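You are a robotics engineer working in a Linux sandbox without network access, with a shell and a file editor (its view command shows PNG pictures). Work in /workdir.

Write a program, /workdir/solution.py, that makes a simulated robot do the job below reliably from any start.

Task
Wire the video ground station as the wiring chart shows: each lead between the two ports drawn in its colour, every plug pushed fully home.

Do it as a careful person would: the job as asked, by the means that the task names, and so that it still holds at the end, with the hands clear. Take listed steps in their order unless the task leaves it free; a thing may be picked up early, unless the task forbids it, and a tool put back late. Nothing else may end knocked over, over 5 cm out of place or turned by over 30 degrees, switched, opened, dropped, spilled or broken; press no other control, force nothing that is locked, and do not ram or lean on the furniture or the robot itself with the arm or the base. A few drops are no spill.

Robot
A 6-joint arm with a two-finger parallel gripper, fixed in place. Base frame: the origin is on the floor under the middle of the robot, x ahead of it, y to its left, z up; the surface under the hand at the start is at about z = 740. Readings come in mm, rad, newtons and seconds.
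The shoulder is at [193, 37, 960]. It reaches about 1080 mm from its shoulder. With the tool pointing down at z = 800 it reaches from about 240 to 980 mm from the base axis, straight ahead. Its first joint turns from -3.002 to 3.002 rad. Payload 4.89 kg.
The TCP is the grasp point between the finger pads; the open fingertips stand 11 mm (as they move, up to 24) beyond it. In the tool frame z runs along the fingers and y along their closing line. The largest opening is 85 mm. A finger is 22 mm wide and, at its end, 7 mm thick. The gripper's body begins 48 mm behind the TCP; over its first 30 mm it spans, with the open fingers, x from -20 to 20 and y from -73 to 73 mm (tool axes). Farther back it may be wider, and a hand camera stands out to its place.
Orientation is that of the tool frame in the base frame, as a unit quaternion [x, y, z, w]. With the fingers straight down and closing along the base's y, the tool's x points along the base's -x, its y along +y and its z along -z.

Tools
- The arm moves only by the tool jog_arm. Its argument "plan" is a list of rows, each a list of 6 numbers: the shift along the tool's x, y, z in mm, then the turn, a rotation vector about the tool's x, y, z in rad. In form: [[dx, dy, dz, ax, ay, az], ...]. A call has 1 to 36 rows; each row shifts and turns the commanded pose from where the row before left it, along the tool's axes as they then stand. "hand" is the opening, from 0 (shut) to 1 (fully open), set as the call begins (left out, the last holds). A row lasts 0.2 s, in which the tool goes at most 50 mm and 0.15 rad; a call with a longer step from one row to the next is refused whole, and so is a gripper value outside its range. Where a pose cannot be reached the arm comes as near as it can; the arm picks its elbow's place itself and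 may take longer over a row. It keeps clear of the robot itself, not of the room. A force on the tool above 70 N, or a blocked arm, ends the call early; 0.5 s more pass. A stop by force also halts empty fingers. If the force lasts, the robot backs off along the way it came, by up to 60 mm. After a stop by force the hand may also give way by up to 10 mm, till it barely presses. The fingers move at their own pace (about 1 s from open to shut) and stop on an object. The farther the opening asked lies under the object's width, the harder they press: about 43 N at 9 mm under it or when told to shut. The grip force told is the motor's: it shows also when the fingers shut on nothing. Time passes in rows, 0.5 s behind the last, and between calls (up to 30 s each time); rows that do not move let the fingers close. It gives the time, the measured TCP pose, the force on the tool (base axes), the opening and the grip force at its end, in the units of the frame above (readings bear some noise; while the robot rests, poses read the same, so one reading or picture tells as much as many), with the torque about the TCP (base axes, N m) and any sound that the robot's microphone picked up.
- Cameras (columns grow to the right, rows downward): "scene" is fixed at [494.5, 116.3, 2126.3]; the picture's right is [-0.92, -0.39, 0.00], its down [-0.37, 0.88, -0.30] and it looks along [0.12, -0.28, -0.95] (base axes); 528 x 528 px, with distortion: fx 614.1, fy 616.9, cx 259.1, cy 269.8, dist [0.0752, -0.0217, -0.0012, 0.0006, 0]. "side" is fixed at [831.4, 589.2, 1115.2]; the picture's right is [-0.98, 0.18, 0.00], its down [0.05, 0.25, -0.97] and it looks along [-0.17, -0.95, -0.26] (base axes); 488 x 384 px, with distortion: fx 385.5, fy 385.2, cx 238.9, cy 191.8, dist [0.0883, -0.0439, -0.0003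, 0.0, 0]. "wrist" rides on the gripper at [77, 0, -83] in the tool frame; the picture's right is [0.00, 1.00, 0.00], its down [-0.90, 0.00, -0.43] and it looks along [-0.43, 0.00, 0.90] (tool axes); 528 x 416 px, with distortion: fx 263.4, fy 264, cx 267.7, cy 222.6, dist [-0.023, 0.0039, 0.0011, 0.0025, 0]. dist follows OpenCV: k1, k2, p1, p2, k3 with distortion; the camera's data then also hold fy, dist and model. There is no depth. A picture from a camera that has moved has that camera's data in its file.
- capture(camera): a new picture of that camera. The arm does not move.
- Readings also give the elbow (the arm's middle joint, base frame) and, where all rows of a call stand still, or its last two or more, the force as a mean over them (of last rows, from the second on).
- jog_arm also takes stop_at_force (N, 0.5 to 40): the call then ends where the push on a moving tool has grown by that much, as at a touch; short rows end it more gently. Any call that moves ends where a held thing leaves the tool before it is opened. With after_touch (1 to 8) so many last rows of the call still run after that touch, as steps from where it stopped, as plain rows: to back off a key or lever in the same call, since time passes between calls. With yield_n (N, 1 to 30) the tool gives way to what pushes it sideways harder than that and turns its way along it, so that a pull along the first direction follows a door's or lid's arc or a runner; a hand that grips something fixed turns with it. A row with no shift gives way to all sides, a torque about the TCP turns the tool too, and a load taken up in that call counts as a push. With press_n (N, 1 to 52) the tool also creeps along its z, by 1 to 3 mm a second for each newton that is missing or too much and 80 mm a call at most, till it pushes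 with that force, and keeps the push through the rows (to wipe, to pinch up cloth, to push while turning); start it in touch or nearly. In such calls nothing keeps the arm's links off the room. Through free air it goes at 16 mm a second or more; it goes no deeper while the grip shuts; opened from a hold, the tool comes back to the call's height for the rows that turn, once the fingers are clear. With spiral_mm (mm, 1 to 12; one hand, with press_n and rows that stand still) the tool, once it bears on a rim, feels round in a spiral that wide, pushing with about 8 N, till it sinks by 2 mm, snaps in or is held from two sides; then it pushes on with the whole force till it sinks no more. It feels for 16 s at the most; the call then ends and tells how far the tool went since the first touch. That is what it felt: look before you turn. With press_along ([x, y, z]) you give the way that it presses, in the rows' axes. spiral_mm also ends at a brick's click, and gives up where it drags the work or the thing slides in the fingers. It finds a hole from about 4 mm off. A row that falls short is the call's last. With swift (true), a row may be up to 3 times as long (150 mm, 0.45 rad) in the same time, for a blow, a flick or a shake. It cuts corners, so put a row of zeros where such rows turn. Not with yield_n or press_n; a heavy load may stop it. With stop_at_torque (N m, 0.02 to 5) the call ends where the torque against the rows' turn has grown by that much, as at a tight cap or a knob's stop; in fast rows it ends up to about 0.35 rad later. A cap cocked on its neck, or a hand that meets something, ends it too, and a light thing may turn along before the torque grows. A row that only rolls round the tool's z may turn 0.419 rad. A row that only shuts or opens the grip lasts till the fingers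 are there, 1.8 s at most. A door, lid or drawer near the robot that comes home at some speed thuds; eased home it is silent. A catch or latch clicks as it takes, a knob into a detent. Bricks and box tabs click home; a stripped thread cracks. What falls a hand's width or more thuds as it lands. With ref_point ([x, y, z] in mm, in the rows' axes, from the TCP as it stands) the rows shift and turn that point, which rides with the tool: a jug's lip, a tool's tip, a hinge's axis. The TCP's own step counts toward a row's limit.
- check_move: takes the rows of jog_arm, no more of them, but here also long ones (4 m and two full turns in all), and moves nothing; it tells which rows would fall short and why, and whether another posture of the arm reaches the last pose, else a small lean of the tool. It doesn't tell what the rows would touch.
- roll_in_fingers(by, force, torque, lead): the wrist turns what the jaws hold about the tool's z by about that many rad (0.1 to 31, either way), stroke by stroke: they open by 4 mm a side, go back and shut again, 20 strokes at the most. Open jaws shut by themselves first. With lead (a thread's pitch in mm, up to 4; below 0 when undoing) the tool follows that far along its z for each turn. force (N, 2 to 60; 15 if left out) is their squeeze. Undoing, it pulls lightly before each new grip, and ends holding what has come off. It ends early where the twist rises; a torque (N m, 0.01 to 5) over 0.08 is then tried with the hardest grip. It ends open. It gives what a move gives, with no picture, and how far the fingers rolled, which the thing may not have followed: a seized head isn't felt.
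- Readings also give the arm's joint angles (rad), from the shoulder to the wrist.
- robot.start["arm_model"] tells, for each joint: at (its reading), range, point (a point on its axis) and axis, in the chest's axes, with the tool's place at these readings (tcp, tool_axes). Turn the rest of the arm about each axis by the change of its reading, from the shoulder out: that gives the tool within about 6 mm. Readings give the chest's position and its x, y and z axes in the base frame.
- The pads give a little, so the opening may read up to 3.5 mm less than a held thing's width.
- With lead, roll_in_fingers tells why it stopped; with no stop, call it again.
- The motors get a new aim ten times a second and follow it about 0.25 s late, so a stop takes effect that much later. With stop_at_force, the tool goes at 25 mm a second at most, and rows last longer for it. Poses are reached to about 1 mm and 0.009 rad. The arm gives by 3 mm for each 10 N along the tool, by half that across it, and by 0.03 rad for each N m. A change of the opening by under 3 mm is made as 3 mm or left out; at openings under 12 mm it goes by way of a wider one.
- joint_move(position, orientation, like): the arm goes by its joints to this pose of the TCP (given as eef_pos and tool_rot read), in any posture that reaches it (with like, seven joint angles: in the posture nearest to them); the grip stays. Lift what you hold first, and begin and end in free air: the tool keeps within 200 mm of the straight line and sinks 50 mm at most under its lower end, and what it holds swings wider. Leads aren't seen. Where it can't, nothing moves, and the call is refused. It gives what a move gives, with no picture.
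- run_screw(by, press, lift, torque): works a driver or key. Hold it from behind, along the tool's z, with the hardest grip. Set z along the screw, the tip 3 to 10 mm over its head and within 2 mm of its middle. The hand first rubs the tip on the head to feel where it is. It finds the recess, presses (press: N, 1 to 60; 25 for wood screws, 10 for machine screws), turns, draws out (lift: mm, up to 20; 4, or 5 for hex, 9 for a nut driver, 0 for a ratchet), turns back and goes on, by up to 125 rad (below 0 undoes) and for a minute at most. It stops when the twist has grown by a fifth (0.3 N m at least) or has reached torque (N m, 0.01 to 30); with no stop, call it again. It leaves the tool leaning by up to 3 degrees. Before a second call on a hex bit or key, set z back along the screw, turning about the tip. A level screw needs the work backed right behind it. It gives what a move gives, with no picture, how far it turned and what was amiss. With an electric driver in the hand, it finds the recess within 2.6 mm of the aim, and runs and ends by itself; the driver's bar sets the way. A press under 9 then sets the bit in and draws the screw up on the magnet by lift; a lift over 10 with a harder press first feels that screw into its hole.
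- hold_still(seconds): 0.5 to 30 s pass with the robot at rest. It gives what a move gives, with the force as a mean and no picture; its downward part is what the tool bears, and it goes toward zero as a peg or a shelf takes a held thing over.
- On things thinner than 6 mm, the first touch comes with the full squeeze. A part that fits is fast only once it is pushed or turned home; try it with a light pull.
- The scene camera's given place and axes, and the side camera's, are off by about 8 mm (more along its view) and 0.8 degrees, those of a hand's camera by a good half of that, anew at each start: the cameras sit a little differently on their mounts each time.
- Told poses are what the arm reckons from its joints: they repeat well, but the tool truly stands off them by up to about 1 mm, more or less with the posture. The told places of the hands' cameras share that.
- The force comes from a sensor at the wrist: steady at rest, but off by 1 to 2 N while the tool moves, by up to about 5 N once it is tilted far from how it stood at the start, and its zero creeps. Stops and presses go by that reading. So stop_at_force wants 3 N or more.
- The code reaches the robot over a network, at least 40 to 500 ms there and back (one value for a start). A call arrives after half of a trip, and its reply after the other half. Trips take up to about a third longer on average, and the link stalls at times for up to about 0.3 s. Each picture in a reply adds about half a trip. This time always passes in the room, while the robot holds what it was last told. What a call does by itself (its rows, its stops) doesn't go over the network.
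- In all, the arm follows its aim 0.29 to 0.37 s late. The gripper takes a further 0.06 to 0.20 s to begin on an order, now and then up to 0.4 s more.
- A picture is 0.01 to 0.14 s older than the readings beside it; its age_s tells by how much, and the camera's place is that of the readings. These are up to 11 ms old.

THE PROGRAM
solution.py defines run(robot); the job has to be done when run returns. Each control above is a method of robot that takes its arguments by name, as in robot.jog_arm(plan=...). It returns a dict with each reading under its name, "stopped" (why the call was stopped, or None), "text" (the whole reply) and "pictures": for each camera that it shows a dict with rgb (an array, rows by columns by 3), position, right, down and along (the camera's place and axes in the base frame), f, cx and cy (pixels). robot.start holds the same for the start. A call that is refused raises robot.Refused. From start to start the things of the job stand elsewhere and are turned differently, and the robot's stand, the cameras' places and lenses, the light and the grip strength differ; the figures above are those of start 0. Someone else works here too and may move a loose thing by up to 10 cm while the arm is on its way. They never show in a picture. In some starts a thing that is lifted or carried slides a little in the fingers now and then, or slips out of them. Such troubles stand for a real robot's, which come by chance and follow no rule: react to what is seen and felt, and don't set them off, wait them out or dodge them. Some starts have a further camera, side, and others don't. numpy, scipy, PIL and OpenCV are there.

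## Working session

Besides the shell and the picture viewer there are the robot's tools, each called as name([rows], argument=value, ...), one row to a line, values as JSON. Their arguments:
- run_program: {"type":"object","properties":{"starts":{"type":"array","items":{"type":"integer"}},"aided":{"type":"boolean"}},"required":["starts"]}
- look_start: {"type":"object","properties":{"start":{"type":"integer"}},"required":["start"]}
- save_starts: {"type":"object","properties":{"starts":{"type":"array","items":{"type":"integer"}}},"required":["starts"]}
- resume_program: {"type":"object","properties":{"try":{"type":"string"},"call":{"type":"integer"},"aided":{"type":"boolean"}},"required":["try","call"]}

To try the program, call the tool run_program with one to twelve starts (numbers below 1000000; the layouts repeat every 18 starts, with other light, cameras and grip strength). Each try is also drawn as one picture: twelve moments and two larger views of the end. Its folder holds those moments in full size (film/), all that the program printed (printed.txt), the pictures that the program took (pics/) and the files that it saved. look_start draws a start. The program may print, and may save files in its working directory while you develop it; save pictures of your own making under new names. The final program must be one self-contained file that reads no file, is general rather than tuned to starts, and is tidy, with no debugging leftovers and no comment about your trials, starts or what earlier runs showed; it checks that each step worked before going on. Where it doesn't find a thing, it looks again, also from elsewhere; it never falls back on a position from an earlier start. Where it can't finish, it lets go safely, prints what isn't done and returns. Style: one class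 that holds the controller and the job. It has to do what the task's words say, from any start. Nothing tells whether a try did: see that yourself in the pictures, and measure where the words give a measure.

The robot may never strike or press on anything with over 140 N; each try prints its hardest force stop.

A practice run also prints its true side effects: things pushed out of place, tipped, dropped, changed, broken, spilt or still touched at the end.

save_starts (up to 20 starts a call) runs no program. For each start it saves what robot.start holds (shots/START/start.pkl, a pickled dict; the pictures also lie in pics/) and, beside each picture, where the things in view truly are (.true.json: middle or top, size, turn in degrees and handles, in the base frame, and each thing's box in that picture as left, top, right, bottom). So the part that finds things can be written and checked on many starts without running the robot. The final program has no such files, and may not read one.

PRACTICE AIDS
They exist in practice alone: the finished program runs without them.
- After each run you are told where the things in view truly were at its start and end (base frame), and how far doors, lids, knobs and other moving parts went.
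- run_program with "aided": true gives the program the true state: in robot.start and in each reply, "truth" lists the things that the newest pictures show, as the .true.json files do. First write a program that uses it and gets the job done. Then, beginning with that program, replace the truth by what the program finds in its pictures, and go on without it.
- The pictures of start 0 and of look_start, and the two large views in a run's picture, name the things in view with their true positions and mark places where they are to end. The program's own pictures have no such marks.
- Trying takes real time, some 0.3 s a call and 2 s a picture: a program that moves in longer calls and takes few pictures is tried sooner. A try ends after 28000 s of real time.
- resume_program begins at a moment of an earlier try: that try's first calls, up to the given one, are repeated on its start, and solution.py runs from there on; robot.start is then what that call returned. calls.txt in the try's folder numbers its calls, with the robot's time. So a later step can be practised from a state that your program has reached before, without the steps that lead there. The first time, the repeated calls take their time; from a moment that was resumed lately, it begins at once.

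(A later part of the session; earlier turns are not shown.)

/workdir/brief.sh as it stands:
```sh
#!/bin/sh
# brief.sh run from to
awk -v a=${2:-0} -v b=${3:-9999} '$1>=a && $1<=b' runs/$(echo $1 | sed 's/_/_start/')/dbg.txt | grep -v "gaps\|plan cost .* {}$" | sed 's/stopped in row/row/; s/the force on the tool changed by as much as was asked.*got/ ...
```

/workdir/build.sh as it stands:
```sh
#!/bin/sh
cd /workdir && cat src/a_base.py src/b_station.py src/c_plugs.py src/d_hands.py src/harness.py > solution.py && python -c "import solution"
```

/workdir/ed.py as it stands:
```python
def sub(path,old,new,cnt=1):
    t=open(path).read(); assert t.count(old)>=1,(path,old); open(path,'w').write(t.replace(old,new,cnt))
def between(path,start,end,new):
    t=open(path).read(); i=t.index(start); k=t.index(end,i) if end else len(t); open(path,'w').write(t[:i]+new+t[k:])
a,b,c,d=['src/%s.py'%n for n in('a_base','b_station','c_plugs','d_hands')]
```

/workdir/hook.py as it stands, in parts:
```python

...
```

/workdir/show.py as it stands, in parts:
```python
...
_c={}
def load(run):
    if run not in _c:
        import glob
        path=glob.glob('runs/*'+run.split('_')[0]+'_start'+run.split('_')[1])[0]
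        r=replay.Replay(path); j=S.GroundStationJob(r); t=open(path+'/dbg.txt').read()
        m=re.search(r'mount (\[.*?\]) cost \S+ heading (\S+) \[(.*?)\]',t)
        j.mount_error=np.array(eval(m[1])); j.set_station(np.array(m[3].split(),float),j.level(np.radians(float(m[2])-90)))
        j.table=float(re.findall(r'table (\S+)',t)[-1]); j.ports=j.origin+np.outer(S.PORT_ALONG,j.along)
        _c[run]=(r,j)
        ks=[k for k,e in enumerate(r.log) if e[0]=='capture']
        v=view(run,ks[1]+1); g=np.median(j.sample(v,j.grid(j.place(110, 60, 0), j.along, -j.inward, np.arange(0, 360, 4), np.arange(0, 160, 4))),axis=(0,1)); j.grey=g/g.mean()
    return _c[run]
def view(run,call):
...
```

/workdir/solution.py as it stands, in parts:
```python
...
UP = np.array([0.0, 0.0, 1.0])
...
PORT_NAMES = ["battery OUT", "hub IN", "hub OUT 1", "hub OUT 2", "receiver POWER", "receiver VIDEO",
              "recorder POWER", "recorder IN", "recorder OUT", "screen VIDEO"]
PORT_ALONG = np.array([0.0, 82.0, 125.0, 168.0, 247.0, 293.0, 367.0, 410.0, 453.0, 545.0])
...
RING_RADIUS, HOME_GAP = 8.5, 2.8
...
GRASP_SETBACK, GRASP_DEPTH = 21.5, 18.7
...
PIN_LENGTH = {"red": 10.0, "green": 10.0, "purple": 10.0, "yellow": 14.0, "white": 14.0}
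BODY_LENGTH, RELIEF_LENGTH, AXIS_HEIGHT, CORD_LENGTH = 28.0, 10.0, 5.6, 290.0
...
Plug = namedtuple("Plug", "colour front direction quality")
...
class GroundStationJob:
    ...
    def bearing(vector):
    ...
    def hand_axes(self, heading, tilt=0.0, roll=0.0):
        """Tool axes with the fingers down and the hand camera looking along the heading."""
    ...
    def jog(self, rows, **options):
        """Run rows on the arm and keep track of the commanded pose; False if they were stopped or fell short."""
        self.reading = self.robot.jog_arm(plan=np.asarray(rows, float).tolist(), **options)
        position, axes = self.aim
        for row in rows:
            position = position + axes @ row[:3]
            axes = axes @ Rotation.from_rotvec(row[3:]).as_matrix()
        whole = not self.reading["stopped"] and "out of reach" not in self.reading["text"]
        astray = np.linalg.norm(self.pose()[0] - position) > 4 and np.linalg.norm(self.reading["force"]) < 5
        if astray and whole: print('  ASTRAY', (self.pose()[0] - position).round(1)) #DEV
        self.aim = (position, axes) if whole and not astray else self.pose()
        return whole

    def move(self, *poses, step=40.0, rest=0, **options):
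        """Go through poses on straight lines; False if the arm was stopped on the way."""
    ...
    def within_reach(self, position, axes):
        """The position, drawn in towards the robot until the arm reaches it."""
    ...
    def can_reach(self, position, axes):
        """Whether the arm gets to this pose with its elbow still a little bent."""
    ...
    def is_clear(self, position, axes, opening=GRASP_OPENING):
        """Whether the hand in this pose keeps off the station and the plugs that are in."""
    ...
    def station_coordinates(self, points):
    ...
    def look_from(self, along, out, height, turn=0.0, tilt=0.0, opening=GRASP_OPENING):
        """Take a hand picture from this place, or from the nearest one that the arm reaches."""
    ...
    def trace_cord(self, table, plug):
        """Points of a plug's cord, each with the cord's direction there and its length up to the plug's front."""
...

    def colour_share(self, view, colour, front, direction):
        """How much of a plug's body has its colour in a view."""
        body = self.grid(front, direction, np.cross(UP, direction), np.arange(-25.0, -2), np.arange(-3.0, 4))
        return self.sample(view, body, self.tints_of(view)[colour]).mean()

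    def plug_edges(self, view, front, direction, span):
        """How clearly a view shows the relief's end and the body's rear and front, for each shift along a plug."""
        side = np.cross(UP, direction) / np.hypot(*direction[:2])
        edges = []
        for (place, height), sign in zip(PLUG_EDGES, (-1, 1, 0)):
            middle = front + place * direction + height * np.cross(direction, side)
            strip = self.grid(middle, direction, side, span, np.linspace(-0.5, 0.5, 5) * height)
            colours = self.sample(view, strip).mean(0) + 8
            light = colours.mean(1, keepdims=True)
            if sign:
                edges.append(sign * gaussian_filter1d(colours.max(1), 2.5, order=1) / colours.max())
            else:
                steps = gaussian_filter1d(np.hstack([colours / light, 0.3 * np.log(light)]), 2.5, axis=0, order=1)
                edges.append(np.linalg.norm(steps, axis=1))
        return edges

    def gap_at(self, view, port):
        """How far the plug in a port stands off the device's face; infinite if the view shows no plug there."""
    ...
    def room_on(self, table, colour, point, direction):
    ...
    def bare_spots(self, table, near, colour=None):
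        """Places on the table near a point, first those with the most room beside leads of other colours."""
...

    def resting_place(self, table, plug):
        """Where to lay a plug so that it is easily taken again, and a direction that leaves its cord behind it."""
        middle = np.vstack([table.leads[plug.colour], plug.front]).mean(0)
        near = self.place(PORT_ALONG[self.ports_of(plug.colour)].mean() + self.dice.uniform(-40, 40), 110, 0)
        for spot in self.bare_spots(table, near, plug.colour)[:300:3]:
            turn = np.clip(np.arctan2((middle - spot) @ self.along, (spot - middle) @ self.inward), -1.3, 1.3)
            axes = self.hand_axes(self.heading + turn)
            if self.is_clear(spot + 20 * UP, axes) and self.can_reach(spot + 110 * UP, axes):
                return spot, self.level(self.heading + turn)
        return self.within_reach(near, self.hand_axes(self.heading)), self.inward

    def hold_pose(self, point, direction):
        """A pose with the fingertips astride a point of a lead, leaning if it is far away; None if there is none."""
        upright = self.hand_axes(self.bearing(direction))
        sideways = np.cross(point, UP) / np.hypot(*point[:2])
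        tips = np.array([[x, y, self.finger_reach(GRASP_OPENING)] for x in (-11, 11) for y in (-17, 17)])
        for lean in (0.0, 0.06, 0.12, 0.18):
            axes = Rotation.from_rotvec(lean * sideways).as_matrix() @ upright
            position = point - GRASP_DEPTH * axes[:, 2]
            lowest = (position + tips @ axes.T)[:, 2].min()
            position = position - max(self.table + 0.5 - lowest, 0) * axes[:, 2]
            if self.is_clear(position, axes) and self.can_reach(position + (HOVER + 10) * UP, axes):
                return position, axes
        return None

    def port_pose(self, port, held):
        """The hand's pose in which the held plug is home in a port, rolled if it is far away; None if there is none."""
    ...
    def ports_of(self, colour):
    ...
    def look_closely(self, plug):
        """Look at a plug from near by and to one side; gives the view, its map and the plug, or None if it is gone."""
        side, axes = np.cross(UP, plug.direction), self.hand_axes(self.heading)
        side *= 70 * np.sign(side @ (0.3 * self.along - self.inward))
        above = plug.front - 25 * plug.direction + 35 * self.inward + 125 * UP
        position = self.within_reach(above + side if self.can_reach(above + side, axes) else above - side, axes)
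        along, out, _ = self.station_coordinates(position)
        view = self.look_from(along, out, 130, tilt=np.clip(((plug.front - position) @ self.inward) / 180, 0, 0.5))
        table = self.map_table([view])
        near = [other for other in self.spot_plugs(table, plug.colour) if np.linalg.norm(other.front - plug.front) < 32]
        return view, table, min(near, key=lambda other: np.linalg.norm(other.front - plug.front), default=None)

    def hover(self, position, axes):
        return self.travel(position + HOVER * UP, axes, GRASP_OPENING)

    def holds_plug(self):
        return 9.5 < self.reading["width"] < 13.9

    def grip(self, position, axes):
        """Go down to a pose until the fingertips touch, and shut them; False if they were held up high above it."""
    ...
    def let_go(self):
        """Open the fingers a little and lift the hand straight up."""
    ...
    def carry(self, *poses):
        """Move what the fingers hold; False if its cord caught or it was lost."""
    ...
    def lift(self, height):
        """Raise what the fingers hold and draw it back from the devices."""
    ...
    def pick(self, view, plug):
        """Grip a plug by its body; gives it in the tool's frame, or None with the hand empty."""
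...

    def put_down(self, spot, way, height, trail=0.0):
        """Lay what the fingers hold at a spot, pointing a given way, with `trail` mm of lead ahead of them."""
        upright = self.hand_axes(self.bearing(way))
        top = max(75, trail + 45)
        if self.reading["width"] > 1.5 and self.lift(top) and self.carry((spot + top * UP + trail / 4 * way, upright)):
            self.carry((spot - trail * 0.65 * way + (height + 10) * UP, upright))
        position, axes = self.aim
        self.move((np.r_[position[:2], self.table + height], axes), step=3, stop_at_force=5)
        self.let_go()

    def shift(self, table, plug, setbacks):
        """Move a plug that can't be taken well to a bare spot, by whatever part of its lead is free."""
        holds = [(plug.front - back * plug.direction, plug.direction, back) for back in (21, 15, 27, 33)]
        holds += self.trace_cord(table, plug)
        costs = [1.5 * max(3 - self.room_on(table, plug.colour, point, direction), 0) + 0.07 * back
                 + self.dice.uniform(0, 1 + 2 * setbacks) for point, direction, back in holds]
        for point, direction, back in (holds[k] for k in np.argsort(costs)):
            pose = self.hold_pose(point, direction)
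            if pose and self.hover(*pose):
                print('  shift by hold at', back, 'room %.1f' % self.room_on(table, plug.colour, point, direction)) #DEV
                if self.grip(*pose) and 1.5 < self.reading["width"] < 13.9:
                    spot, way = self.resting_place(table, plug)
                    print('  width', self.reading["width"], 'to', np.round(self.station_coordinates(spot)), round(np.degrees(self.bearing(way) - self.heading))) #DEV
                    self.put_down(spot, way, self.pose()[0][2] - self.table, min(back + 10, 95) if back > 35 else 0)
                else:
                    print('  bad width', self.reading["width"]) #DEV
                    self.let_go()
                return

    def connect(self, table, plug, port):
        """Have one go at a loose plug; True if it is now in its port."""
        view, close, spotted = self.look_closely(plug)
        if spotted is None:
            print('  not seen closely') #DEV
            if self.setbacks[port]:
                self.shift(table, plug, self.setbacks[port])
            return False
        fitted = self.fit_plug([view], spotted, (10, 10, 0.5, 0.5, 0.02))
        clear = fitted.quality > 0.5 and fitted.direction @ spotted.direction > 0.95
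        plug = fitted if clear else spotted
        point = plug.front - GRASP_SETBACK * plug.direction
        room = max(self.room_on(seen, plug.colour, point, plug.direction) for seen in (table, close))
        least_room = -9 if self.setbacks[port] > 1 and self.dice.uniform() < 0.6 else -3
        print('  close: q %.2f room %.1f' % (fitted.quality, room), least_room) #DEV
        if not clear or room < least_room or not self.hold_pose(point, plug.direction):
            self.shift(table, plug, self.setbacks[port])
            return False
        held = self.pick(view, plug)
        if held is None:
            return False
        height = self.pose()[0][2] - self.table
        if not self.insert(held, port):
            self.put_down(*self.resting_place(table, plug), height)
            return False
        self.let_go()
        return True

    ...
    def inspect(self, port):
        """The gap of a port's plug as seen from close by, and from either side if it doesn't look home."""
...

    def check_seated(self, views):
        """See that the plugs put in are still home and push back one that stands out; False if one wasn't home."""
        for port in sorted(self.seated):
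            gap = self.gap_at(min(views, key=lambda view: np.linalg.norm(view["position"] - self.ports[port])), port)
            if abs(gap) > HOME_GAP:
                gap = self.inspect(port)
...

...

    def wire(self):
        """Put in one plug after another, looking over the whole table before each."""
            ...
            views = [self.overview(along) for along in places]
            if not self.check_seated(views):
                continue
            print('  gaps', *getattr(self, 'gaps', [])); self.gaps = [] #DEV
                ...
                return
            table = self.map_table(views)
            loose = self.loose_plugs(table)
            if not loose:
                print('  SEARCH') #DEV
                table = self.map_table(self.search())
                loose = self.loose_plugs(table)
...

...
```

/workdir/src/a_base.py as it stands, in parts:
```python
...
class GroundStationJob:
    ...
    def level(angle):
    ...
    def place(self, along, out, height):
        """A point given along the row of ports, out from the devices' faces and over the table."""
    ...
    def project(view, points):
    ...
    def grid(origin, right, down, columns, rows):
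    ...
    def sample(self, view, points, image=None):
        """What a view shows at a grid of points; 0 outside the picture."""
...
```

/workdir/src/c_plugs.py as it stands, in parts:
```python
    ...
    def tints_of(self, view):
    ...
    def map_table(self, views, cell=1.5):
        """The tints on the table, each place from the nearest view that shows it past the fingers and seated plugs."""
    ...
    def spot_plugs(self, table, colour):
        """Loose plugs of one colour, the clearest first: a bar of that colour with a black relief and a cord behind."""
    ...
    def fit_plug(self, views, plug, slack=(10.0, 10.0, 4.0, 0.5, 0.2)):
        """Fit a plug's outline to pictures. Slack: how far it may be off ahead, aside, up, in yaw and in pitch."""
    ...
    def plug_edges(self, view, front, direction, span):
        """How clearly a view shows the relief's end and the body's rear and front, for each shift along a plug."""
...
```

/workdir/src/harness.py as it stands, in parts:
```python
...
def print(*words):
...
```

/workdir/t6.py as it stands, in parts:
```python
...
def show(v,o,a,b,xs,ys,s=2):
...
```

```bash
cd /workdir && ./brief.sh 013_74 | grep -A400 "white try 8" | grep -v "  *width 12\|push 9\|push 24: .*snap" | tail -75 | head -50 | cut -c1-120; echo; ./brief.sh 013_69 | grep -A7 "UNSEATED . [0-9]" | cut -c1-110 | head -90
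```

```text
 393 white try 8 706s [593. 75.] -60 q 0.60
 395 close: q 0.11 room 12.4 -3
 396 shift by hold at 74.0 room 13.0
 399 down: short -0.1 [0.4, -0.2, 0.7] [-0.1 -0.4 -0.1]
 400 width 1.7 to [508. 128. 0.] 74
 401 STOP row 4: force None
 409 plan cost 2.02 {8: (590, 65, -60, 0.6)}
 409 white try 8 737s [590. 65.] -60 q 0.60
 411 not seen closely
 412 shift by hold at 56.0 room 11.6
 415 down: short -0.2 [-0.1, 1.2, 3.6] [-0.1 -0.1 -0.2]
 416 width 2.7 to [500. 112. 0.] 74
 427 white try 8 779s [482. 138.] 120 q 0.73
 429 close: q 0.43 room 12.9 -9
 430 shift by hold at 15 room 8.2
 433 down: short -0.9 [0.9, 0.0, 2.1] [-0.3 0.2 -0.9]
 434 width 11.1 to [492. 112. 0.] 74
 445 white try 8 816s [481. 132.] 110 q 0.94
 447 close: q 0.48 room 8.5 -3
 448 shift by hold at 92.0 room 9.3
 451 down: short -0.3 [-0.3, 1.2, 4.0] [ 0.3 -0.4 -0.3]
 452 width 1.7 to [500. 112. 0.] 74
 463 white try 8 863s [472. 135.] 110 q 0.87
 465 close: q 0.39 room 4.8 -9
 466 shift by hold at 62.0 room 3.2
 469 down: short -0.1 [0.8, 0.5, 0.5] [ 0.3 -0.2 -0.1]
 470 width 1.7 to [476. 112. 0.] 74
 481 white try 8 906s [510. 157.] 160 q 0.79
 483 close: q 1.00 room -3.9 -3
 487 white try 8 917s [510. 157.] 160 q 0.84
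 489 close: q 1.00 room -3.8 -9
 493 white try 8 928s [510. 157.] 160 q 0.84
 495 close: q 1.00 room -3.7 -3
 499 white try 8 940s [510. 157.] 160 q 0.85
 501 close: q 1.00 room -3.9 -9
 505 white try 8 949s [510. 157.] 160 q 0.83
 507 close: q 1.00 room -3.7 -9
 510 ASTRAY [-4. -0.8 0.3]
 511 white try 8 960s [510. 157.] 160 q 0.84
 513 close: q 1.00 room -3.9 -9
 517 white try 8 971s [510. 157.] 160 q 0.80
 519 close: q 1.00 room -3.9 -3
 523 white try 8 980s [510. 157.] 160 q 0.82
 525 close: q 1.00 room -3.9 -9
 529 white try 8 990s [510. 157.] 160 q 0.83
 531 close: q 1.00 room -3.7 -9
 535 white try 8 999s [510. 157.] 160 q 0.84
 537 close: q 1.00 room -3.7 -3
 541 white try 8 1010s [510. 157.] 160 q 0.83
 543 close: q 1.00 room -4.0 -3

 57 UNSEATED 2 8.0
 61 down: short -0.8 [-0.1, -0.4, 0.3] [-0.3 -0.3 -0.8]
 63 push 9: gap 8.0 None [0.1 0.4] [-0.1, 0.4, 0.1]
 64 spiral: gap 5.8 None
 65 push 24: gap -7.7 None [-0.5 2.4] [-18.2, 23.2, 0.7]
 66 relaxed: gap -7.4 [3.4, 4.8, -1.7]
 68 ASTRAY [ 0.8 -4.2 3.6]
 79 UNSEATED 2 6.0
 82 down: short -1.6 [0.0, 0.1, -0.1] [-0.5 -0.5 -1.6]
 84 push 9: gap 6.0 None [0.3 0.1] [0.3, 0.9, -0.2]
 85 push 24: gap 0.6 snap [-0.1 -0.2] [-1.3, 2.6, -0.5]
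 91 ASTRAY [-3.8 3.1 -0.4]
 92 red try 1 164s [34. 75.] -30 q 0.85
 94 close: q 1.00 room 54.8 -3
 96 seen [36.5 75.3 5. ] yaw -34 heights [-0.6 -0.5] q 1.00
--
 118 UNSEATED 1 7.25
 122 down: short -1.4 [0.1, 0.4, -0.1] [ 0.4 0.3 -1.4]
 124 push 9: gap 6.4 None [-0.4 -0.1] [0.5, 0.8, -0.1]
 125 push 24: gap 1.1 None [-0.2 -2.2] [0.5, 0.7, -0.3]
 126 push 32: gap -6.9 None [-0.1 -2.2] [-0.3, 0.7, -4.4]
 130 ASTRAY [-3.4 3. 1.4]
 139 UNSEATED 1 6.5
 143 down: short -1.8 [0.2, 0.3, -0.1] [ 0.1 0.8 -1.8]
 145 push 9: gap 6.3 None [-0.2 -0.1] [-0.4, 0.5, -0.2]
 146 push 24: gap 0.7 snap [-0.3 -0.6] [-0.7, 1.4, -0.8]
 153 red try 0 268s [-32. 28.] 10 q 0.85
 155 close: q 1.00 room 83.3 -3
 157 seen [-32.4 28.5 4.4] yaw 9 heights [-1.2 -0.8] q 1.00
 160 down: short -0.9 [-0.3, 0.5, 0.1] [ 0.4 -0.5 -0.9]
--
 201 UNSEATED 4 8.0
 205 down: short -0.9 [0.6, 0.4, -0.4] [-0.4 0.1 -0.9]
 207 push 9: gap 8.1 None [-0.1 0.3] [0.0, 1.1, -0.6]
 208 STOP row 10: it sank and bears again, or is held from two sides; the commanded pose is now the measured o
 208 spiral: gap 4.9 row 10: it sank and bears again, or is held from two sides; the commanded pose is now the
 209 push 24: gap 1.1 None [-0.9 0.3] [0.0, 0.9, -1.7]
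 210 push 32: gap -6.9 None [-0.3 -0.5] [-24.6, 17.9, 1.6]
 211 relaxed: gap -5.3 [3.6, -3.9, -6.3]
--
 276 UNSEATED 3 7.75
 280 down: short -1.5 [0.3, -0.1, 0.4] [ 0.2 -0.1 -1.5]
 282 push 9: gap 6.9 None [-0.1 0.1] [0.4, -0.3, 0.3]
 283 push 24: gap -4.5 None [-0.2 -2. ] [1.7, -1.3, -0.3]
 287 ASTRAY [-3.6 3.5 1.8]
 296 UNSEATED 3 7.25
 300 down: short -1.9 [0.4, -0.2, 0.2] [ 0.5 -0.5 -1.9]
 302 push 9: gap 6.3 None [-0.2 -0.4] [0.6, 0.1, 0.2]
 303 push 24: gap 3.2 None [ 0.1 -2.3] [-0.4, 0.1, 0.4]
 304 push 32: gap -6.8 None [-0. -3.3] [-2.2, 1.4, 2.0]
 317 UNSEATED 3 8.25
 321 down: short -1.8 [0.1, 0.4, 0.4] [ 0. -0.2 -1.8]
 323 STOP row 5: force None
 323 HOOK half in: gap 8.0 None
 336 UNSEATED 3 7.75
 339 down: short -1.5 [0.1, -0.1, -0.1] [ 0.2 0.2 -1.5]
 341 push 9: gap 7.5 None [-0.4 0.3] [1.0, -0.4, 0.0]
 342 push 24: gap 5.8 None [-0.4 -1.5] [0.0, 0.6, 0.2]
 343 push 32: gap -6.5 None [-0.4 -3.3] [-2.5, 1.4, 1.3]
 349 ASTRAY [ 2.9 -3.7 -0.1]
 356 UNSEATED 3 8.0
 360 down: short -0.9 [0.8, 0.0, 0.7] [ 0.2 0.3 -0.9]
 362 push 9: gap 7.9 None [-0.1 0.9] [1.0, -0.4, 0.5]
 363 STOP row 10: it sank and bears again, or is held from two sides; the commanded pose is now the measured o
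 363 spiral: gap 5.5 row 10: it sank and bears again, or is held from two sides; the commanded pose is now the
 364 push 24: gap 4.3 None [ 0.8 -1. ] [0.5, 2.7, 0.1]
 365 push 32: gap -6.6 None [-0.2 -2.6] [-1.8, 1.6, 0.0]
 378 UNSEATED 3 inf
```

```bash
cd /workdir && python show.py 3 013_74:520,603,605:450 2>/dev/null
```

```text
(no output)
```

View /workdir/v/a.png

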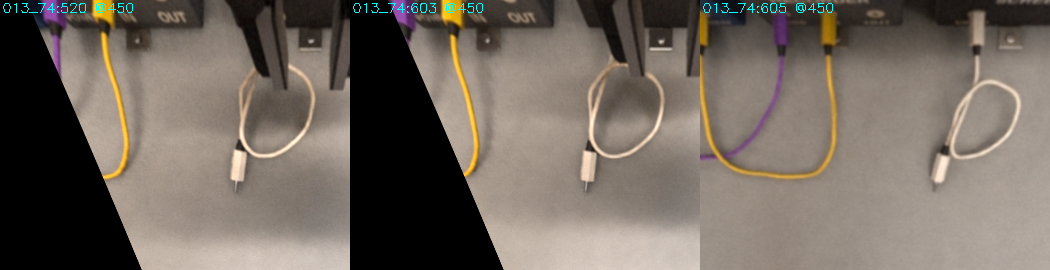

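```bash
cd /workdir && cat > t25.py <<'E'
import show,numpy as np,solution as S,cv2,sys,warnings
warnings.simplefilter('ignore')
ims=[];ims2=[]
for a in sys.argv[1:]:
    run,c,col,al,out=a.split(':'); r,j=show.load(run); v=show.view(run,int(c)); t=j.map_table([v])
    at=j.place(float(al),float(out),5.6)
    ps=j.spot_plugs(t,col); p=min(ps,key=lambda p:np.linalg.norm(p.front-at)) if ps else None
    x,y=j.project(v,at).astype(int); x=np.clip(x-55,0,528-110); y=np.clip(y-55,0,416-110)
    im=cv2.resize(v['rgb'][y:y+110,x:x+110],None,fx=3,fy=3,interpolation=cv2.INTER_CUBIC)[...,::-1].copy()
    ti=cv2.resize((255*j.tints_of(v)[col][y:y+110,x:x+110]).astype(np.uint8),None,fx=3,fy=3)
    if p:
        f=j.fit_plug([v],p,(10,10,.5,.5,.02)); span=np.arange(-3,3.1,.25); e=j.plug_edges(v,f.front,f.direction,span)
        print(a,'spot %.2f fit %.2f'%(p.quality,f.quality),'edges',[(round(k.max(),3),span[k.argmax()]) for k in e[:2]])
        for q in j.project(v,np.array([f.front,f.front-28*f.direction,f.front-38*f.direction])): cv2.circle(im,(int((q[0]-x+.5)*3),int((q[1]-y+.5)*3)),2,(0,0,255),-1)
    ims.append(im); ims2.append(np.dstack([ti]*3))
cv2.imwrite('v/a.png',np.vstack([np.hstack(ims),np.hstack(ims2)]))
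E
python t25.py 013_74:395:white:593:75 013_74:411:white:590:65 013_74:429:white:482:138 013_74:447:white:481:132 013_74:465:white:472:135
```

```text
013_74:395:white:593:75 spot 0.38 fit 0.15 edges [(np.float32(0.007), np.float64(2.5)), (np.float32(0.072), np.float64(-0.5))]
013_74:411:white:590:65 spot 0.33 fit 0.49 edges [(np.float32(0.008), np.float64(-1.75)), (np.float32(0.027), np.float64(1.75))]
013_74:429:white:482:138 spot 0.37 fit 0.43 edges [(np.float32(0.07), np.float64(0.0)), (np.float32(0.071), np.float64(-0.25))]
013_74:447:white:481:132 spot 0.47 fit 0.48 edges [(np.float32(0.063), np.float64(0.0)), (np.float32(0.069), np.float64(-0.25))]
013_74:465:white:472:135 spot 0.50 fit 0.39 edges [(np.float32(0.065), np.float64(0.25)), (np.float32(0.071), np.float64(-0.25))]
```

View /workdir/v/a.png

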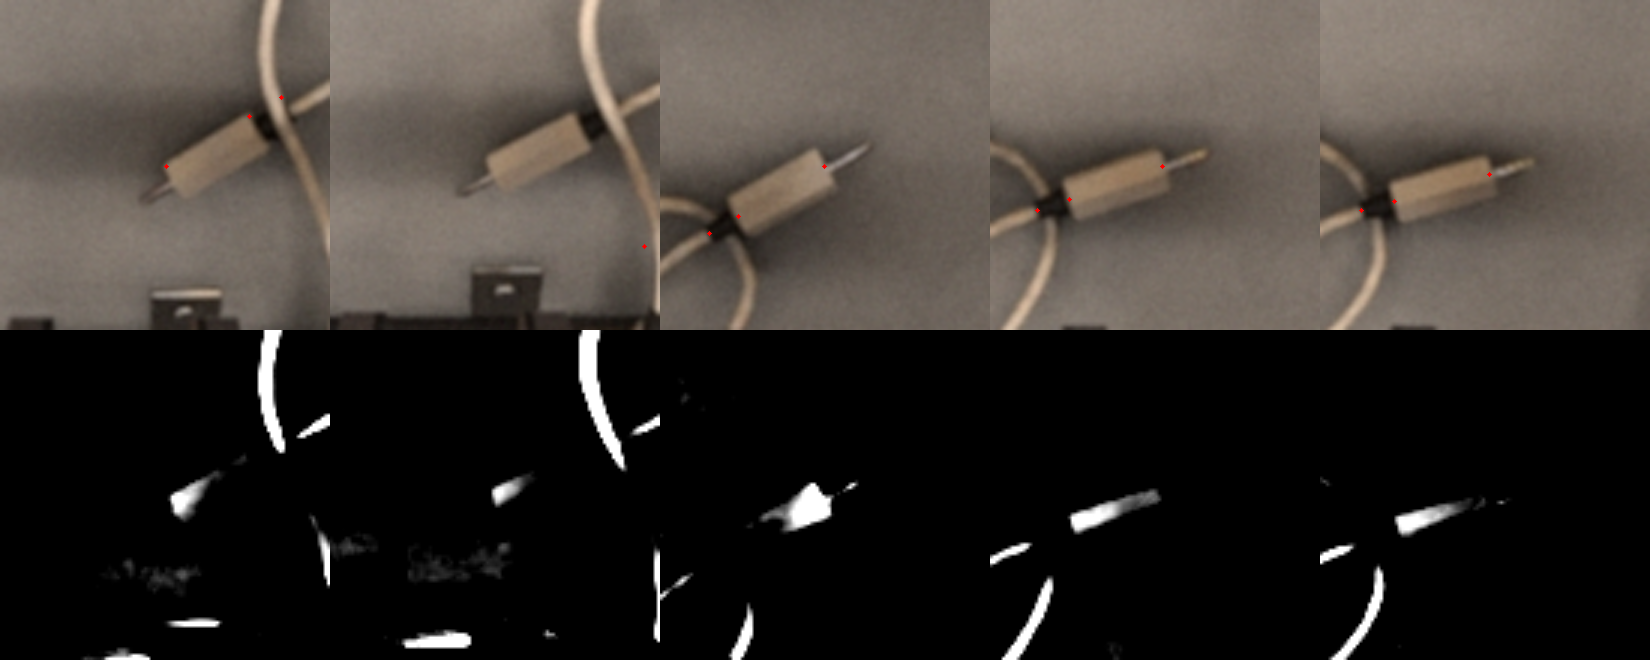

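```bash
cd /workdir && cat > t26.py <<'E'
import show,numpy as np,solution as S,re,glob,sys,warnings,pickle
warnings.simplefilter('ignore')
data=[]
for path in sorted(glob.glob('runs/01[0-3]_start*')):
    run=path[5:].replace('start',''); 
    if run=='010_1': continue
    r,j=show.load(run); col=None
    for line in open(path+'/dbg.txt'):
        m=re.match(r' *(\d+) (\w+) try',line)
        if m: col=m[2]; k0=int(m[1])
        m=re.match(r' *(\d+) +seen \[(.*?)\] yaw (\S+)',line)
        if m and col=='white':
            k=int(m[1]); al,out,h=map(float,m[2].split()); d=j.level(j.heading+np.radians(float(m[3]))); f=j.place(al,out,5.6)
            vs=[show.view(run,k0),show.view(run,k0-2)]
            vs=[min(vs,key=lambda v:np.linalg.norm(v['position']-f)),show.view(run,k-2),show.view(run,k)]
            data.append((run,k,{a:getattr(j,a) for a in('origin','along','inward','heading','table','grey','ports')},vs,f,d))
    del show._c[run]
pickle.dump(data,open('white.pkl','wb')); print(len(data))
j=j
for name,i in(('over',0),('close',1),('hover',2)):
    rows=[]
    for run,k,st,vs,f,d in data:
        v=vs[i]; side=np.cross(S.UP,d)
        b=j.sample(v,j.grid(f,d,side,np.arange(-25.,-2),np.arange(-4.,5))).mean((0,1))
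        g=np.median(j.sample(v,j.grid(f-5*S.UP,d,side,np.arange(-30.,5),np.r_[-24:-12,12:24]*1.)),axis=(0,1))
        rows.append((np.log(b.mean()/g.mean()),np.log(b[0]/b[2]*g[2]/g[0]),np.log(g[0]/g[2]*st['grey'][2]/st['grey'][0])))
    print(name,np.percentile(rows,[0,5,25,50,75,100],axis=0).T.round(2).tolist())
E
python t26.py
```

```text
53
over [[nan, nan, nan, nan, nan, nan], [nan, nan, nan, nan, nan, nan], [nan, nan, nan, nan, nan, nan]]
close [[0.3, 0.35, 0.4, 0.44, 0.47, 0.54], [0.05, 0.06, 0.08, 0.09, 0.1, 0.17], [nan, nan, nan, nan, nan, nan]]
hover [[0.29, 0.34, 0.37, 0.42, 0.46, 0.58], [0.06, 0.06, 0.08, 0.08, 0.09, 0.12], [nan, nan, nan, nan, nan, nan]]
```

```bash
cd /workdir && python - <<'E'
from ed import *
between(c,'''    def colour_share(''','''    def plug_edges(''','''    def colour_share(self, view, colour, front, direction):
        """How much of a plug's body has its colour in a view; white also counts where it outshines its surroundings."""
        along, side = np.arange(-25.0, -2), np.cross(UP, direction)
        body = self.grid(front, direction, side, along, np.arange(-3.0, 4))
        share = self.sample(view, body, self.tints_of(view)[colour])
        if colour == "white":
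            around = self.sample(view, self.grid(front, direction, side, along, np.r_[-18:-10, 11:19]))
            ratios = (self.sample(view, body) + 3) / (np.median(around, axis=(0, 1)) + 3)
            share = np.maximum(share, ratios.min(2) > 1.15)
        return share.mean()

''')
between(d,'''        table = self.map_table([view])
        near''','''    def hover(''','''        table = self.map_table([view])
        guesses = sorted(self.spot_plugs(table, plug.colour), key=lambda guess: np.linalg.norm(guess.front - plug.front))
        guesses = [guess for guess in guesses if np.linalg.norm(guess.front - plug.front) < 32]
        for guess in guesses + [plug]:
            fitted = self.fit_plug([view], guess, (10, 10, 0.5, 0.5, 0.02))
            if fitted.quality > 0.5 and fitted.direction @ guess.direction > 0.95:
                return view, table, fitted
        return view, table, guesses[0]._replace(quality=0.0) if guesses else None

''')
between(d,'''    def shift(''','''        held = self.pick(view, plug)''','''    def shift(self, table, plug, setbacks):
        """Move a plug that can't be taken well to a bare spot, by whatever part of its lead is free."""
        holds = [(plug.front - back * plug.direction, plug.direction, back) for back in (21, 15, 27, 33)]
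        holds += self.trace_cord(table, plug)
        costs = [1.5 * max(3 - self.room_on(table, plug.colour, point, direction), 0) + 0.07 * back
                 + self.dice.uniform(0, 1 + 2 * setbacks) for point, direction, back in holds]
        for (point, direction, back), sense in itertools.product((holds[k] for k in np.argsort(costs)), (1, -1)):
            pose = self.hold_pose(point, sense * direction)
            if pose and self.hover(*pose):
                print('  shift by hold at', back, sense, 'room %.1f' % self.room_on(table, plug.colour, point, direction)) #DEV
                if self.grip(*pose) and 1.0 < self.reading["width"] < 13.9:
                    print('  width', self.reading["width"]) #DEV
                    trail = min(back + 10, 95) if back > 35 else 0
                    self.put_down(table, plug, self.pose()[0][2] - self.table, trail, sense)
                else:
                    print('  bad width', self.reading["width"]) #DEV
                    self.let_go()
                return

    def connect(self, table, plug, port):
        """Have one go at a loose plug; True if it is now in its port."""
        setbacks = self.setbacks[port]
        view, close, seen = self.look_closely(plug)
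        if seen is None:
            print('  not seen closely') #DEV
            if setbacks:
                self.shift(table, plug, setbacks)
            return False
        plug, point = seen, seen.front - GRASP_SETBACK * seen.direction
        room = max(self.room_on(shown, plug.colour, point, plug.direction) for shown in (table, close))
        least_room = -9 if setbacks > 1 and self.dice.uniform() < 0.6 else -3
        print('  close: q %.2f room %.1f' % (plug.quality, room), least_room) #DEV
        if not plug.quality or room < least_room or not self.hold_pose(point, plug.direction):
            self.shift(table, plug, setbacks)
            return False
''')
sub(d,'''            self.put_down(*self.resting_place(table, plug), height)
''','''            self.put_down(table, plug, height)
''')
between(d,'''    def put_down(''','''        position, axes = self.aim
        self.move((np.r_[position[:2], self.table + height]''','''    def put_down(self, table, plug, height, trail=0.0, sense=1):
        """Lay a plug on a bare spot. The fingers hold its lead `trail` mm behind it, facing its way if sense is 1."""
        spot, way = self.resting_place(table, plug, sense)
        print('  put down at', np.round(self.station_coordinates(spot)), round(np.degrees(self.bearing(way) - self.heading))) #DEV
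        upright, top = self.hand_axes(self.bearing(sense * way)), max(75, trail + 45)
        if self.reading["width"] > 1 and self.lift(top) and self.carry((spot + top * UP + trail / 4 * way, upright)):
            self.carry((spot - trail * 0.65 * way + (height + 10) * UP, upright))
''')
between(d,'''    def resting_place(''','''    def hold_pose''','''    def resting_place(self, table, plug, sense):
        """Where to lay a plug so that it is easily taken again, and a direction that leaves its cord behind it."""
        middle = np.vstack([table.leads[plug.colour], plug.front]).mean(0)
        near = self.place(PORT_ALONG[self.ports_of(plug.colour)].mean() + self.dice.uniform(-40, 40), 110, 0)
        for spot in self.bare_spots(table, near, plug.colour)[:300:3]:
            turn = np.arctan2((middle - spot) @ self.along, (spot - middle) @ self.inward)
            way = self.level(self.heading + np.clip(turn if sense > 0 else np.sign(turn) * np.pi, -1.3, 1.3))
            axes = self.hand_axes(self.bearing(sense * way))
            if self.is_clear(spot + 20 * UP, axes) and self.can_reach(spot + 110 * UP, axes):
                return spot, way
        return self.within_reach(near, self.hand_axes(self.heading)), sense * self.inward

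''')
between(d,'''    def check_seated(''','''    def wire(''','''    def check_seated(self, table, views):
        """See that the plugs put in are still home, and take out one that isn't; True if all are."""
        for port in sorted(self.seated):
            gap = self.gap_at(min(views, key=lambda view: np.linalg.norm(view["position"] - self.ports[port])), port)
            if abs(gap) > HOME_GAP:
                gap = self.inspect(port)
            if gap > HOME_GAP:
                print('  UNSEATED', port, gap) #DEV
                self.seated.remove(port)
                self.take_out(table, port, gap)
                return False
        return True

    def take_out(self, table, port, gap):
        """If a plug hangs loosely in a port, draw it out and lay it on the table, to be put in afresh."""
        colour = self.chart[port]
        goal = self.port_pose(port, Plug(colour, np.array([-GRASP_SETBACK, 0, GRASP_DEPTH]), -np.eye(3)[0], 1))
        if gap > PIN_LENGTH[colour] + 3 or goal is None:
            return
        position, axes = goal[0] - gap * self.inward, goal[1]
        if not self.hover(position, axes):
            return
        if self.grip(position, axes) and self.holds_plug():
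            self.move((position - 25 * self.inward, axes), step=5, stop_at_force=30)
            self.put_down(table, Plug(colour, self.ports[port], self.inward, 1), AXIS_HEIGHT + GRASP_DEPTH)
        else:
            self.let_go()

    def search(self, table):
        """Look for the missing plugs in their ports, and over the table from other places than before."""
        for port in set(range(len(PORT_NAMES))) - self.seated:
            gap = self.inspect(port)
            if gap > HOME_GAP:
                self.take_out(table, port, gap)
            else:
                self.seated.add(port)
        return [self.look_from(along + self.dice.uniform(-50, 50), self.dice.uniform(20, 90), 190, tilt=-0.1)
                for along in (20, 200, 380, 560)]

''')
sub(d,'''            if not self.check_seated(views):
''','''            table = self.map_table(views)
            if not self.check_seated(table, views):
''')
sub(d,'''                return
            table = self.map_table(views)
''','''                return
''')
sub(d,'self.map_table(self.search())','self.map_table(self.search(table))')
sub('show.py',"g=np.median(j.sample(v,j.grid(j.place(110, 60, 0), j.along, -j.inward, np.arange(0, 360, 4), np.arange(0, 160, 4))),axis=(0,1));","g=np.median(j.sample(v,j.grid(j.place(110, 60, 0), j.along, -j.inward, np.arange(0, 360, 4), np.arange(0, 160, 4))),axis=(0,1))+.1;")
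E
./build.sh; python t25.py 013_74:395:white:593:75 013_74:411:white:590:65 013_74:429:white:482:138 013_74:447:white:481:132 013_74:465:white:472:135 | cut -c1-50;  cat hook.py >> solution.py && python -c "import solution"
```

```text
013_74:395:white:593:75 spot 0.38 fit 0.57 edges [
013_74:411:white:590:65 spot 0.33 fit 0.54 edges [
013_74:429:white:482:138 spot 0.37 fit 1.00 edges 
013_74:447:white:481:132 spot 0.47 fit 0.99 edges 
013_74:465:white:472:135 spot 0.50 fit 0.86 edges 
```

run_program(starts=[87,92,46,37,50,62])

```text
start 87: the program ran to its end; ended at 1134 s after 574 calls; force stops 0; side effects: none; picture: runs/014_start87/film.png
truly, at the start (base frame, mm): red lead middle [821.0, -75.0, 742.0]; red plug middle [879.0, -161.0, 746.0], turned -169.0 degrees; red plug middle [800.0, -176.0, 746.0], turned -169.0 degrees; green lead middle [655.0, -236.0, 742.0]; green plug middle [758.0, -242.0, 746.0], turned -116.0 degrees; green plug middle [723.0, -314.0, 746.0], turned -116.0 degrees; purple lead middle [591.0, -266.0, 744.0]; purple plug middle [649.0, -353.0, 746.0], turned -168.0 degrees; purple plug middle [571.0, -367.0, 746.0], turned -169.0 degrees; yellow lead middle [440.0, -358.0, 742.0]; yellow plug middle [512.0, -436.0, 746.0], turned -159.0 degrees; yellow plug middle [437.0, -464.0, 746.0], turned -159.0 degrees; white lead middle [342.0, -465.0, 742.0]; white plug middle [402.0, -552.0, 746.0], turned -168.0 degrees; white plug middle [323.0, -569.0, 746.0], turned -168.0 degrees
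truly, at the end (base frame, mm): red lead middle [777.0, -171.0, 758.0]; red plug middle [872.0, -207.0, 776.0], turned -135.0 degrees; red plug middle [814.0, -265.0, 776.0], turned -135.0 degrees; green lead middle [676.0, -272.0, 757.0]; green plug middle [783.0, -295.0, 776.0], turned -135.0 degrees; green plug middle [697.0, -382.0, 775.0], turned -135.0 degrees; purple lead middle [627.0, -336.0, 754.0]; purple plug middle [753.0, -326.0, 776.0], turned -135.0 degrees; purple plug middle [612.0, -466.0, 775.0], turned -135.0 degrees; yellow lead middle [558.0, -390.0, 757.0]; yellow plug middle [666.0, -416.0, 776.0], turned -135.0 degrees; yellow plug middle [583.0, -498.0, 776.0], turned -135.0 degrees; white lead middle [454.0, -494.0, 758.0]; white plug middle [553.0, -529.0, 776.0], turned -135.0 degrees; white plug middle [488.0, -594.0, 776.0], turned -135.0 degrees
All leads are plugged in as the chart shows.
!1133s
cpu 73 try 20 shift by 1 bad width 1 STOP 5 UNSEATED 5 ASTRAY 1

start 92: the program ran to its end; ended at 1033 s after 527 calls; force stops 0; side effects: none; picture: runs/014_start92/film.png
truly, at the start (base frame, mm): red lead middle [954.0, -33.0, 742.0]; red plug middle [1019.0, -113.0, 746.0], turned -164.0 degrees; red plug middle [942.0, -135.0, 746.0], turned -164.0 degrees; green lead middle [735.0, -202.0, 742.0]; green plug middle [836.0, -222.0, 746.0], turned -124.0 degrees; green plug middle [792.0, -288.0, 746.0], turned -124.0 degrees; purple lead middle [640.0, -304.0, 742.0]; purple plug middle [738.0, -332.0, 746.0], turned -126.0 degrees; purple plug middle [691.0, -397.0, 746.0], turned -126.0 degrees; yellow lead middle [520.0, -338.0, 742.0]; yellow plug middle [623.0, -360.0, 746.0], turned -124.0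 degrees; yellow plug middle [578.0, -426.0, 746.0], turned -124.0 degrees; white lead middle [465.0, -448.0, 742.0]; white plug middle [519.0, -538.0, 746.0], turned -172.0 degrees; white plug middle [440.0, -550.0, 746.0], turned -172.0 degrees
truly, at the end (base frame, mm): red lead middle [883.0, -135.0, 757.0]; red plug middle [978.0, -172.0, 776.0], turned -135.0 degrees; red plug middle [920.0, -230.0, 776.0], turned -135.0 degrees; green lead middle [781.0, -239.0, 757.0]; green plug middle [889.0, -260.0, 776.0], turned -135.0 degrees; green plug middle [803.0, -346.0, 776.0], turned -135.0 degrees; purple lead middle [730.0, -301.0, 759.0]; purple plug middle [859.0, -291.0, 776.0], turned -135.0 degrees; purple plug middle [718.0, -431.0, 776.0], turned -135.0 degrees; yellow lead middle [665.0, -354.0, 757.0]; yellow plug middle [772.0, -381.0, 776.0], turned -135.0 degrees; yellow plug middle [689.0, -463.0, 776.0], turned -135.0 degrees; white lead middle [560.0, -458.0, 757.0]; white plug middle [659.0, -494.0, 776.0], turned -135.0 degrees; white plug middle [594.0, -559.0, 776.0], turned -135.0 degrees
All leads are plugged in as the chart shows.
!1033s
cpu 72 try 19 shift by 1 STOP 5 UNSEATED 5 ASTRAY 1

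start 46: the program ran to its end; ended at 1321 s after 668 calls; force stops 0; side effects: none; picture: runs/014_start46/film.png
truly, at the start (base frame, mm): red lead middle [670.0, -148.0, 742.0]; red plug middle [773.0, -140.0, 746.0], turned -109.0 degrees; red plug middle [748.0, -216.0, 746.0], turned -109.0 degrees; green lead middle [837.0, -152.0, 742.0]; green plug middle [929.0, -184.0, 746.0], turned -133.0 degrees; green plug middle [874.0, -243.0, 746.0], turned -133.0 degrees; purple lead middle [607.0, -337.0, 742.0]; purple plug middle [702.0, -350.0, 746.0], turned -110.0 degrees; purple plug middle [674.0, -425.0, 746.0], turned -110.0 degrees; yellow lead middle [457.0, -331.0, 741.0]; yellow plug middle [558.0, -363.0, 746.0], turned -130.0 degrees; yellow plug middle [507.0, -424.0, 746.0], turned -130.0 degrees; white lead middle [412.0, -471.0, 742.0]; white plug middle [491.0, -540.0, 746.0], turned -153.0 degrees; white plug middle [420.0, -576.0, 746.0], turned -153.0 degrees; landing pad middle [203.0, -811.0, 741.0], its own corners [[209.0, -581.0, 741.0], [-25.0, -809.0, 741.0], [210.0, -1042.0, 741.0], [260.0, -836.0, 741.0]], 88% lying open
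truly, at the end (base frame, mm): red lead middle [850.0, -169.0, 758.0]; red plug middle [942.0, -207.0, 776.0], turned -135.0 degrees; red plug middle [884.0, -265.0, 776.0], turned -135.0 degrees; green lead middle [758.0, -274.0, 758.0]; green plug middle [854.0, -295.0, 776.0], turned -135.0 degrees; green plug middle [768.0, -382.0, 776.0], turned -135.0 degrees; purple lead middle [697.0, -335.0, 758.0]; purple plug middle [823.0, -325.0, 775.0], turned -135.0 degrees; purple plug middle [683.0, -467.0, 776.0], turned -135.0 degrees; yellow lead middle [625.0, -394.0, 757.0]; yellow plug middle [737.0, -416.0, 776.0], turned -135.0 degrees; yellow plug middle [654.0, -499.0, 776.0], turned -135.0 degrees; white lead middle [546.0, -483.0, 765.0]; white plug middle [624.0, -529.0, 776.0], turned -135.0 degrees; white plug middle [559.0, -594.0, 776.0], turned -135.0 degrees
All leads are plugged in as the chart shows.
!1321s
cpu 83 try 27 shift by 7 bad width 1 STOP 7 UNSEATED 5 ASTRAY 2

start 37: the program ran to its end; ended at 1372 s after 689 calls; force stops 0; side effects: none; picture: runs/014_start37/film.png
truly, at the start (base frame, mm): red lead middle [788.0, -63.0, 742.0]; red plug middle [879.0, -110.0, 746.0], turned -139.0 degrees; red plug middle [819.0, -162.0, 746.0], turned -143.0 degrees; green lead middle [713.0, -148.0, 742.0]; green plug middle [788.0, -220.0, 746.0], turned -157.0 degrees; green plug middle [714.0, -250.0, 746.0], turned -157.0 degrees; purple lead middle [732.0, -234.0, 743.0]; purple plug middle [807.0, -312.0, 746.0], turned -166.0 degrees; purple plug middle [730.0, -332.0, 746.0], turned -166.0 degrees; yellow lead middle [522.0, -351.0, 742.0]; yellow plug middle [605.0, -417.0, 746.0], turned -151.0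 degrees; yellow plug middle [535.0, -456.0, 746.0], turned -151.0 degrees; white lead middle [490.0, -497.0, 742.0]; white plug middle [601.0, -510.0, 746.0], turned -127.0 degrees; white plug middle [553.0, -575.0, 746.0], turned -127.0 degrees
truly, at the end (base frame, mm): red lead middle [848.0, -170.0, 758.0]; red plug middle [942.0, -207.0, 776.0], turned -135.0 degrees; red plug middle [884.0, -265.0, 776.0], turned -135.0 degrees; green lead middle [791.0, -274.0, 802.0]; green plug middle [854.0, -295.0, 776.0], turned -135.0 degrees; green plug middle [768.0, -381.0, 776.0], turned -137.0 degrees; purple lead middle [688.0, -344.0, 762.0]; purple plug middle [824.0, -326.0, 776.0], turned -135.0 degrees; purple plug middle [683.0, -466.0, 776.0], turned -135.0 degrees; yellow lead middle [641.0, -385.0, 757.0]; yellow plug middle [737.0, -416.0, 776.0], turned -135.0 degrees; yellow plug middle [654.0, -498.0, 776.0], turned -135.0 degrees; white lead middle [578.0, -501.0, 790.0]; white plug middle [624.0, -529.0, 776.0], turned -135.0 degrees; white plug middle [559.0, -594.0, 776.0], turned -135.0 degrees
All leads are plugged in as the chart shows.
!1371s
cpu 83 try 24 shift by 3 STOP 7 UNSEATED 7 ASTRAY 1

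start 50: the program ran to its end; ended at 1143 s after 573 calls; force stops 0; side effects: none; picture: runs/014_start50/film.png
truly, at the start (base frame, mm): red lead middle [828.0, -88.0, 742.0]; red plug middle [880.0, -177.0, 746.0], turned -173.0 degrees; red plug middle [801.0, -188.0, 746.0], turned -172.0 degrees; green lead middle [683.0, -260.0, 742.0]; green plug middle [786.0, -254.0, 746.0], turned -110.0 degrees; green plug middle [759.0, -329.0, 746.0], turned -109.0 degrees; purple lead middle [550.0, -290.0, 742.0]; purple plug middle [633.0, -352.0, 746.0], turned -150.0 degrees; purple plug middle [564.0, -393.0, 746.0], turned -150.0 degrees; yellow lead middle [507.0, -408.0, 742.0]; yellow plug middle [605.0, -457.0, 746.0], turned -143.0 degrees; yellow plug middle [540.0, -505.0, 746.0], turned -143.0 degrees; white lead middle [300.0, -470.0, 740.0]; white plug middle [404.0, -488.0, 746.0], turned -122.0 degrees; white plug middle [361.0, -555.0, 746.0], turned -122.0 degrees
truly, at the end (base frame, mm): red lead middle [812.0, -206.0, 758.0]; red plug middle [907.0, -242.0, 776.0], turned -135.0 degrees; red plug middle [849.0, -301.0, 776.0], turned -135.0 degrees; green lead middle [711.0, -309.0, 757.0]; green plug middle [819.0, -331.0, 776.0], turned -135.0 degrees; green plug middle [732.0, -417.0, 776.0], turned -135.0 degrees; purple lead middle [660.0, -372.0, 760.0]; purple plug middle [788.0, -361.0, 776.0], turned -135.0 degrees; purple plug middle [647.0, -502.0, 776.0], turned -135.0 degrees; yellow lead middle [631.0, -472.0, 774.0]; yellow plug middle [619.0, -534.0, 776.0], turned -135.0 degrees; yellow plug middle [701.0, -451.0, 776.0], turned -135.0 degrees; white lead middle [489.0, -529.0, 758.0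]; white plug middle [588.0, -564.0, 776.0], turned -135.0 degrees; white plug middle [523.0, -629.0, 776.0], turned -135.0 degrees
All leads are plugged in as the chart shows.
!1143s
cpu 74 try 21 shift by 2 STOP 5 UNSEATED 5

start 62: the program ran to its end; ended at 1148 s after 599 calls; force stops 0; side effects: none; picture: runs/014_start62/film.png
truly, at the start (base frame, mm): red lead middle [901.0, -58.0, 742.0]; red plug middle [969.0, -135.0, 746.0], turned -162.0 degrees; red plug middle [893.0, -160.0, 746.0], turned -162.0 degrees; green lead middle [733.0, -152.0, 742.0]; green plug middle [835.0, -166.0, 746.0], turned -121.0 degrees; green plug middle [794.0, -235.0, 746.0], turned -121.0 degrees; purple lead middle [592.0, -241.0, 742.0]; purple plug middle [694.0, -257.0, 746.0], turned -121.0 degrees; purple plug middle [653.0, -325.0, 746.0], turned -121.0 degrees; yellow lead middle [516.0, -403.0, 742.0]; yellow plug middle [619.0, -425.0, 746.0], turned -124.0 degrees; yellow plug middle [574.0, -491.0, 746.0], turned -124.0 degrees; white lead middle [368.0, -470.0, 742.0]; white plug middle [473.0, -459.0, 746.0], turned -106.0 degrees; white plug middle [450.0, -536.0, 746.0], turned -106.0 degrees
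truly, at the end (base frame, mm): red lead middle [883.0, -135.0, 758.0]; red plug middle [978.0, -172.0, 776.0], turned -135.0 degrees; red plug middle [920.0, -230.0, 776.0], turned -135.0 degrees; green lead middle [782.0, -238.0, 757.0]; green plug middle [889.0, -260.0, 776.0], turned -135.0 degrees; green plug middle [803.0, -346.0, 776.0], turned -135.0 degrees; purple lead middle [727.0, -304.0, 758.0]; purple plug middle [859.0, -291.0, 776.0], turned -135.0 degrees; purple plug middle [718.0, -431.0, 776.0], turned -135.0 degrees; yellow lead middle [660.0, -373.0, 755.0]; yellow plug middle [772.0, -381.0, 776.0], turned -135.0 degrees; yellow plug middle [689.0, -463.0, 776.0], turned -135.0 degrees; white lead middle [559.0, -459.0, 758.0]; white plug middle [659.0, -494.0, 776.0], turned -135.0 degrees; white plug middle [594.0, -559.0, 776.0], turned -135.0 degrees
All leads are plugged in as the chart shows.
!1147s
cpu 81 try 24 shift by 3 spiral 1 bad width 2 STOP 6 UNSEATED 5
```

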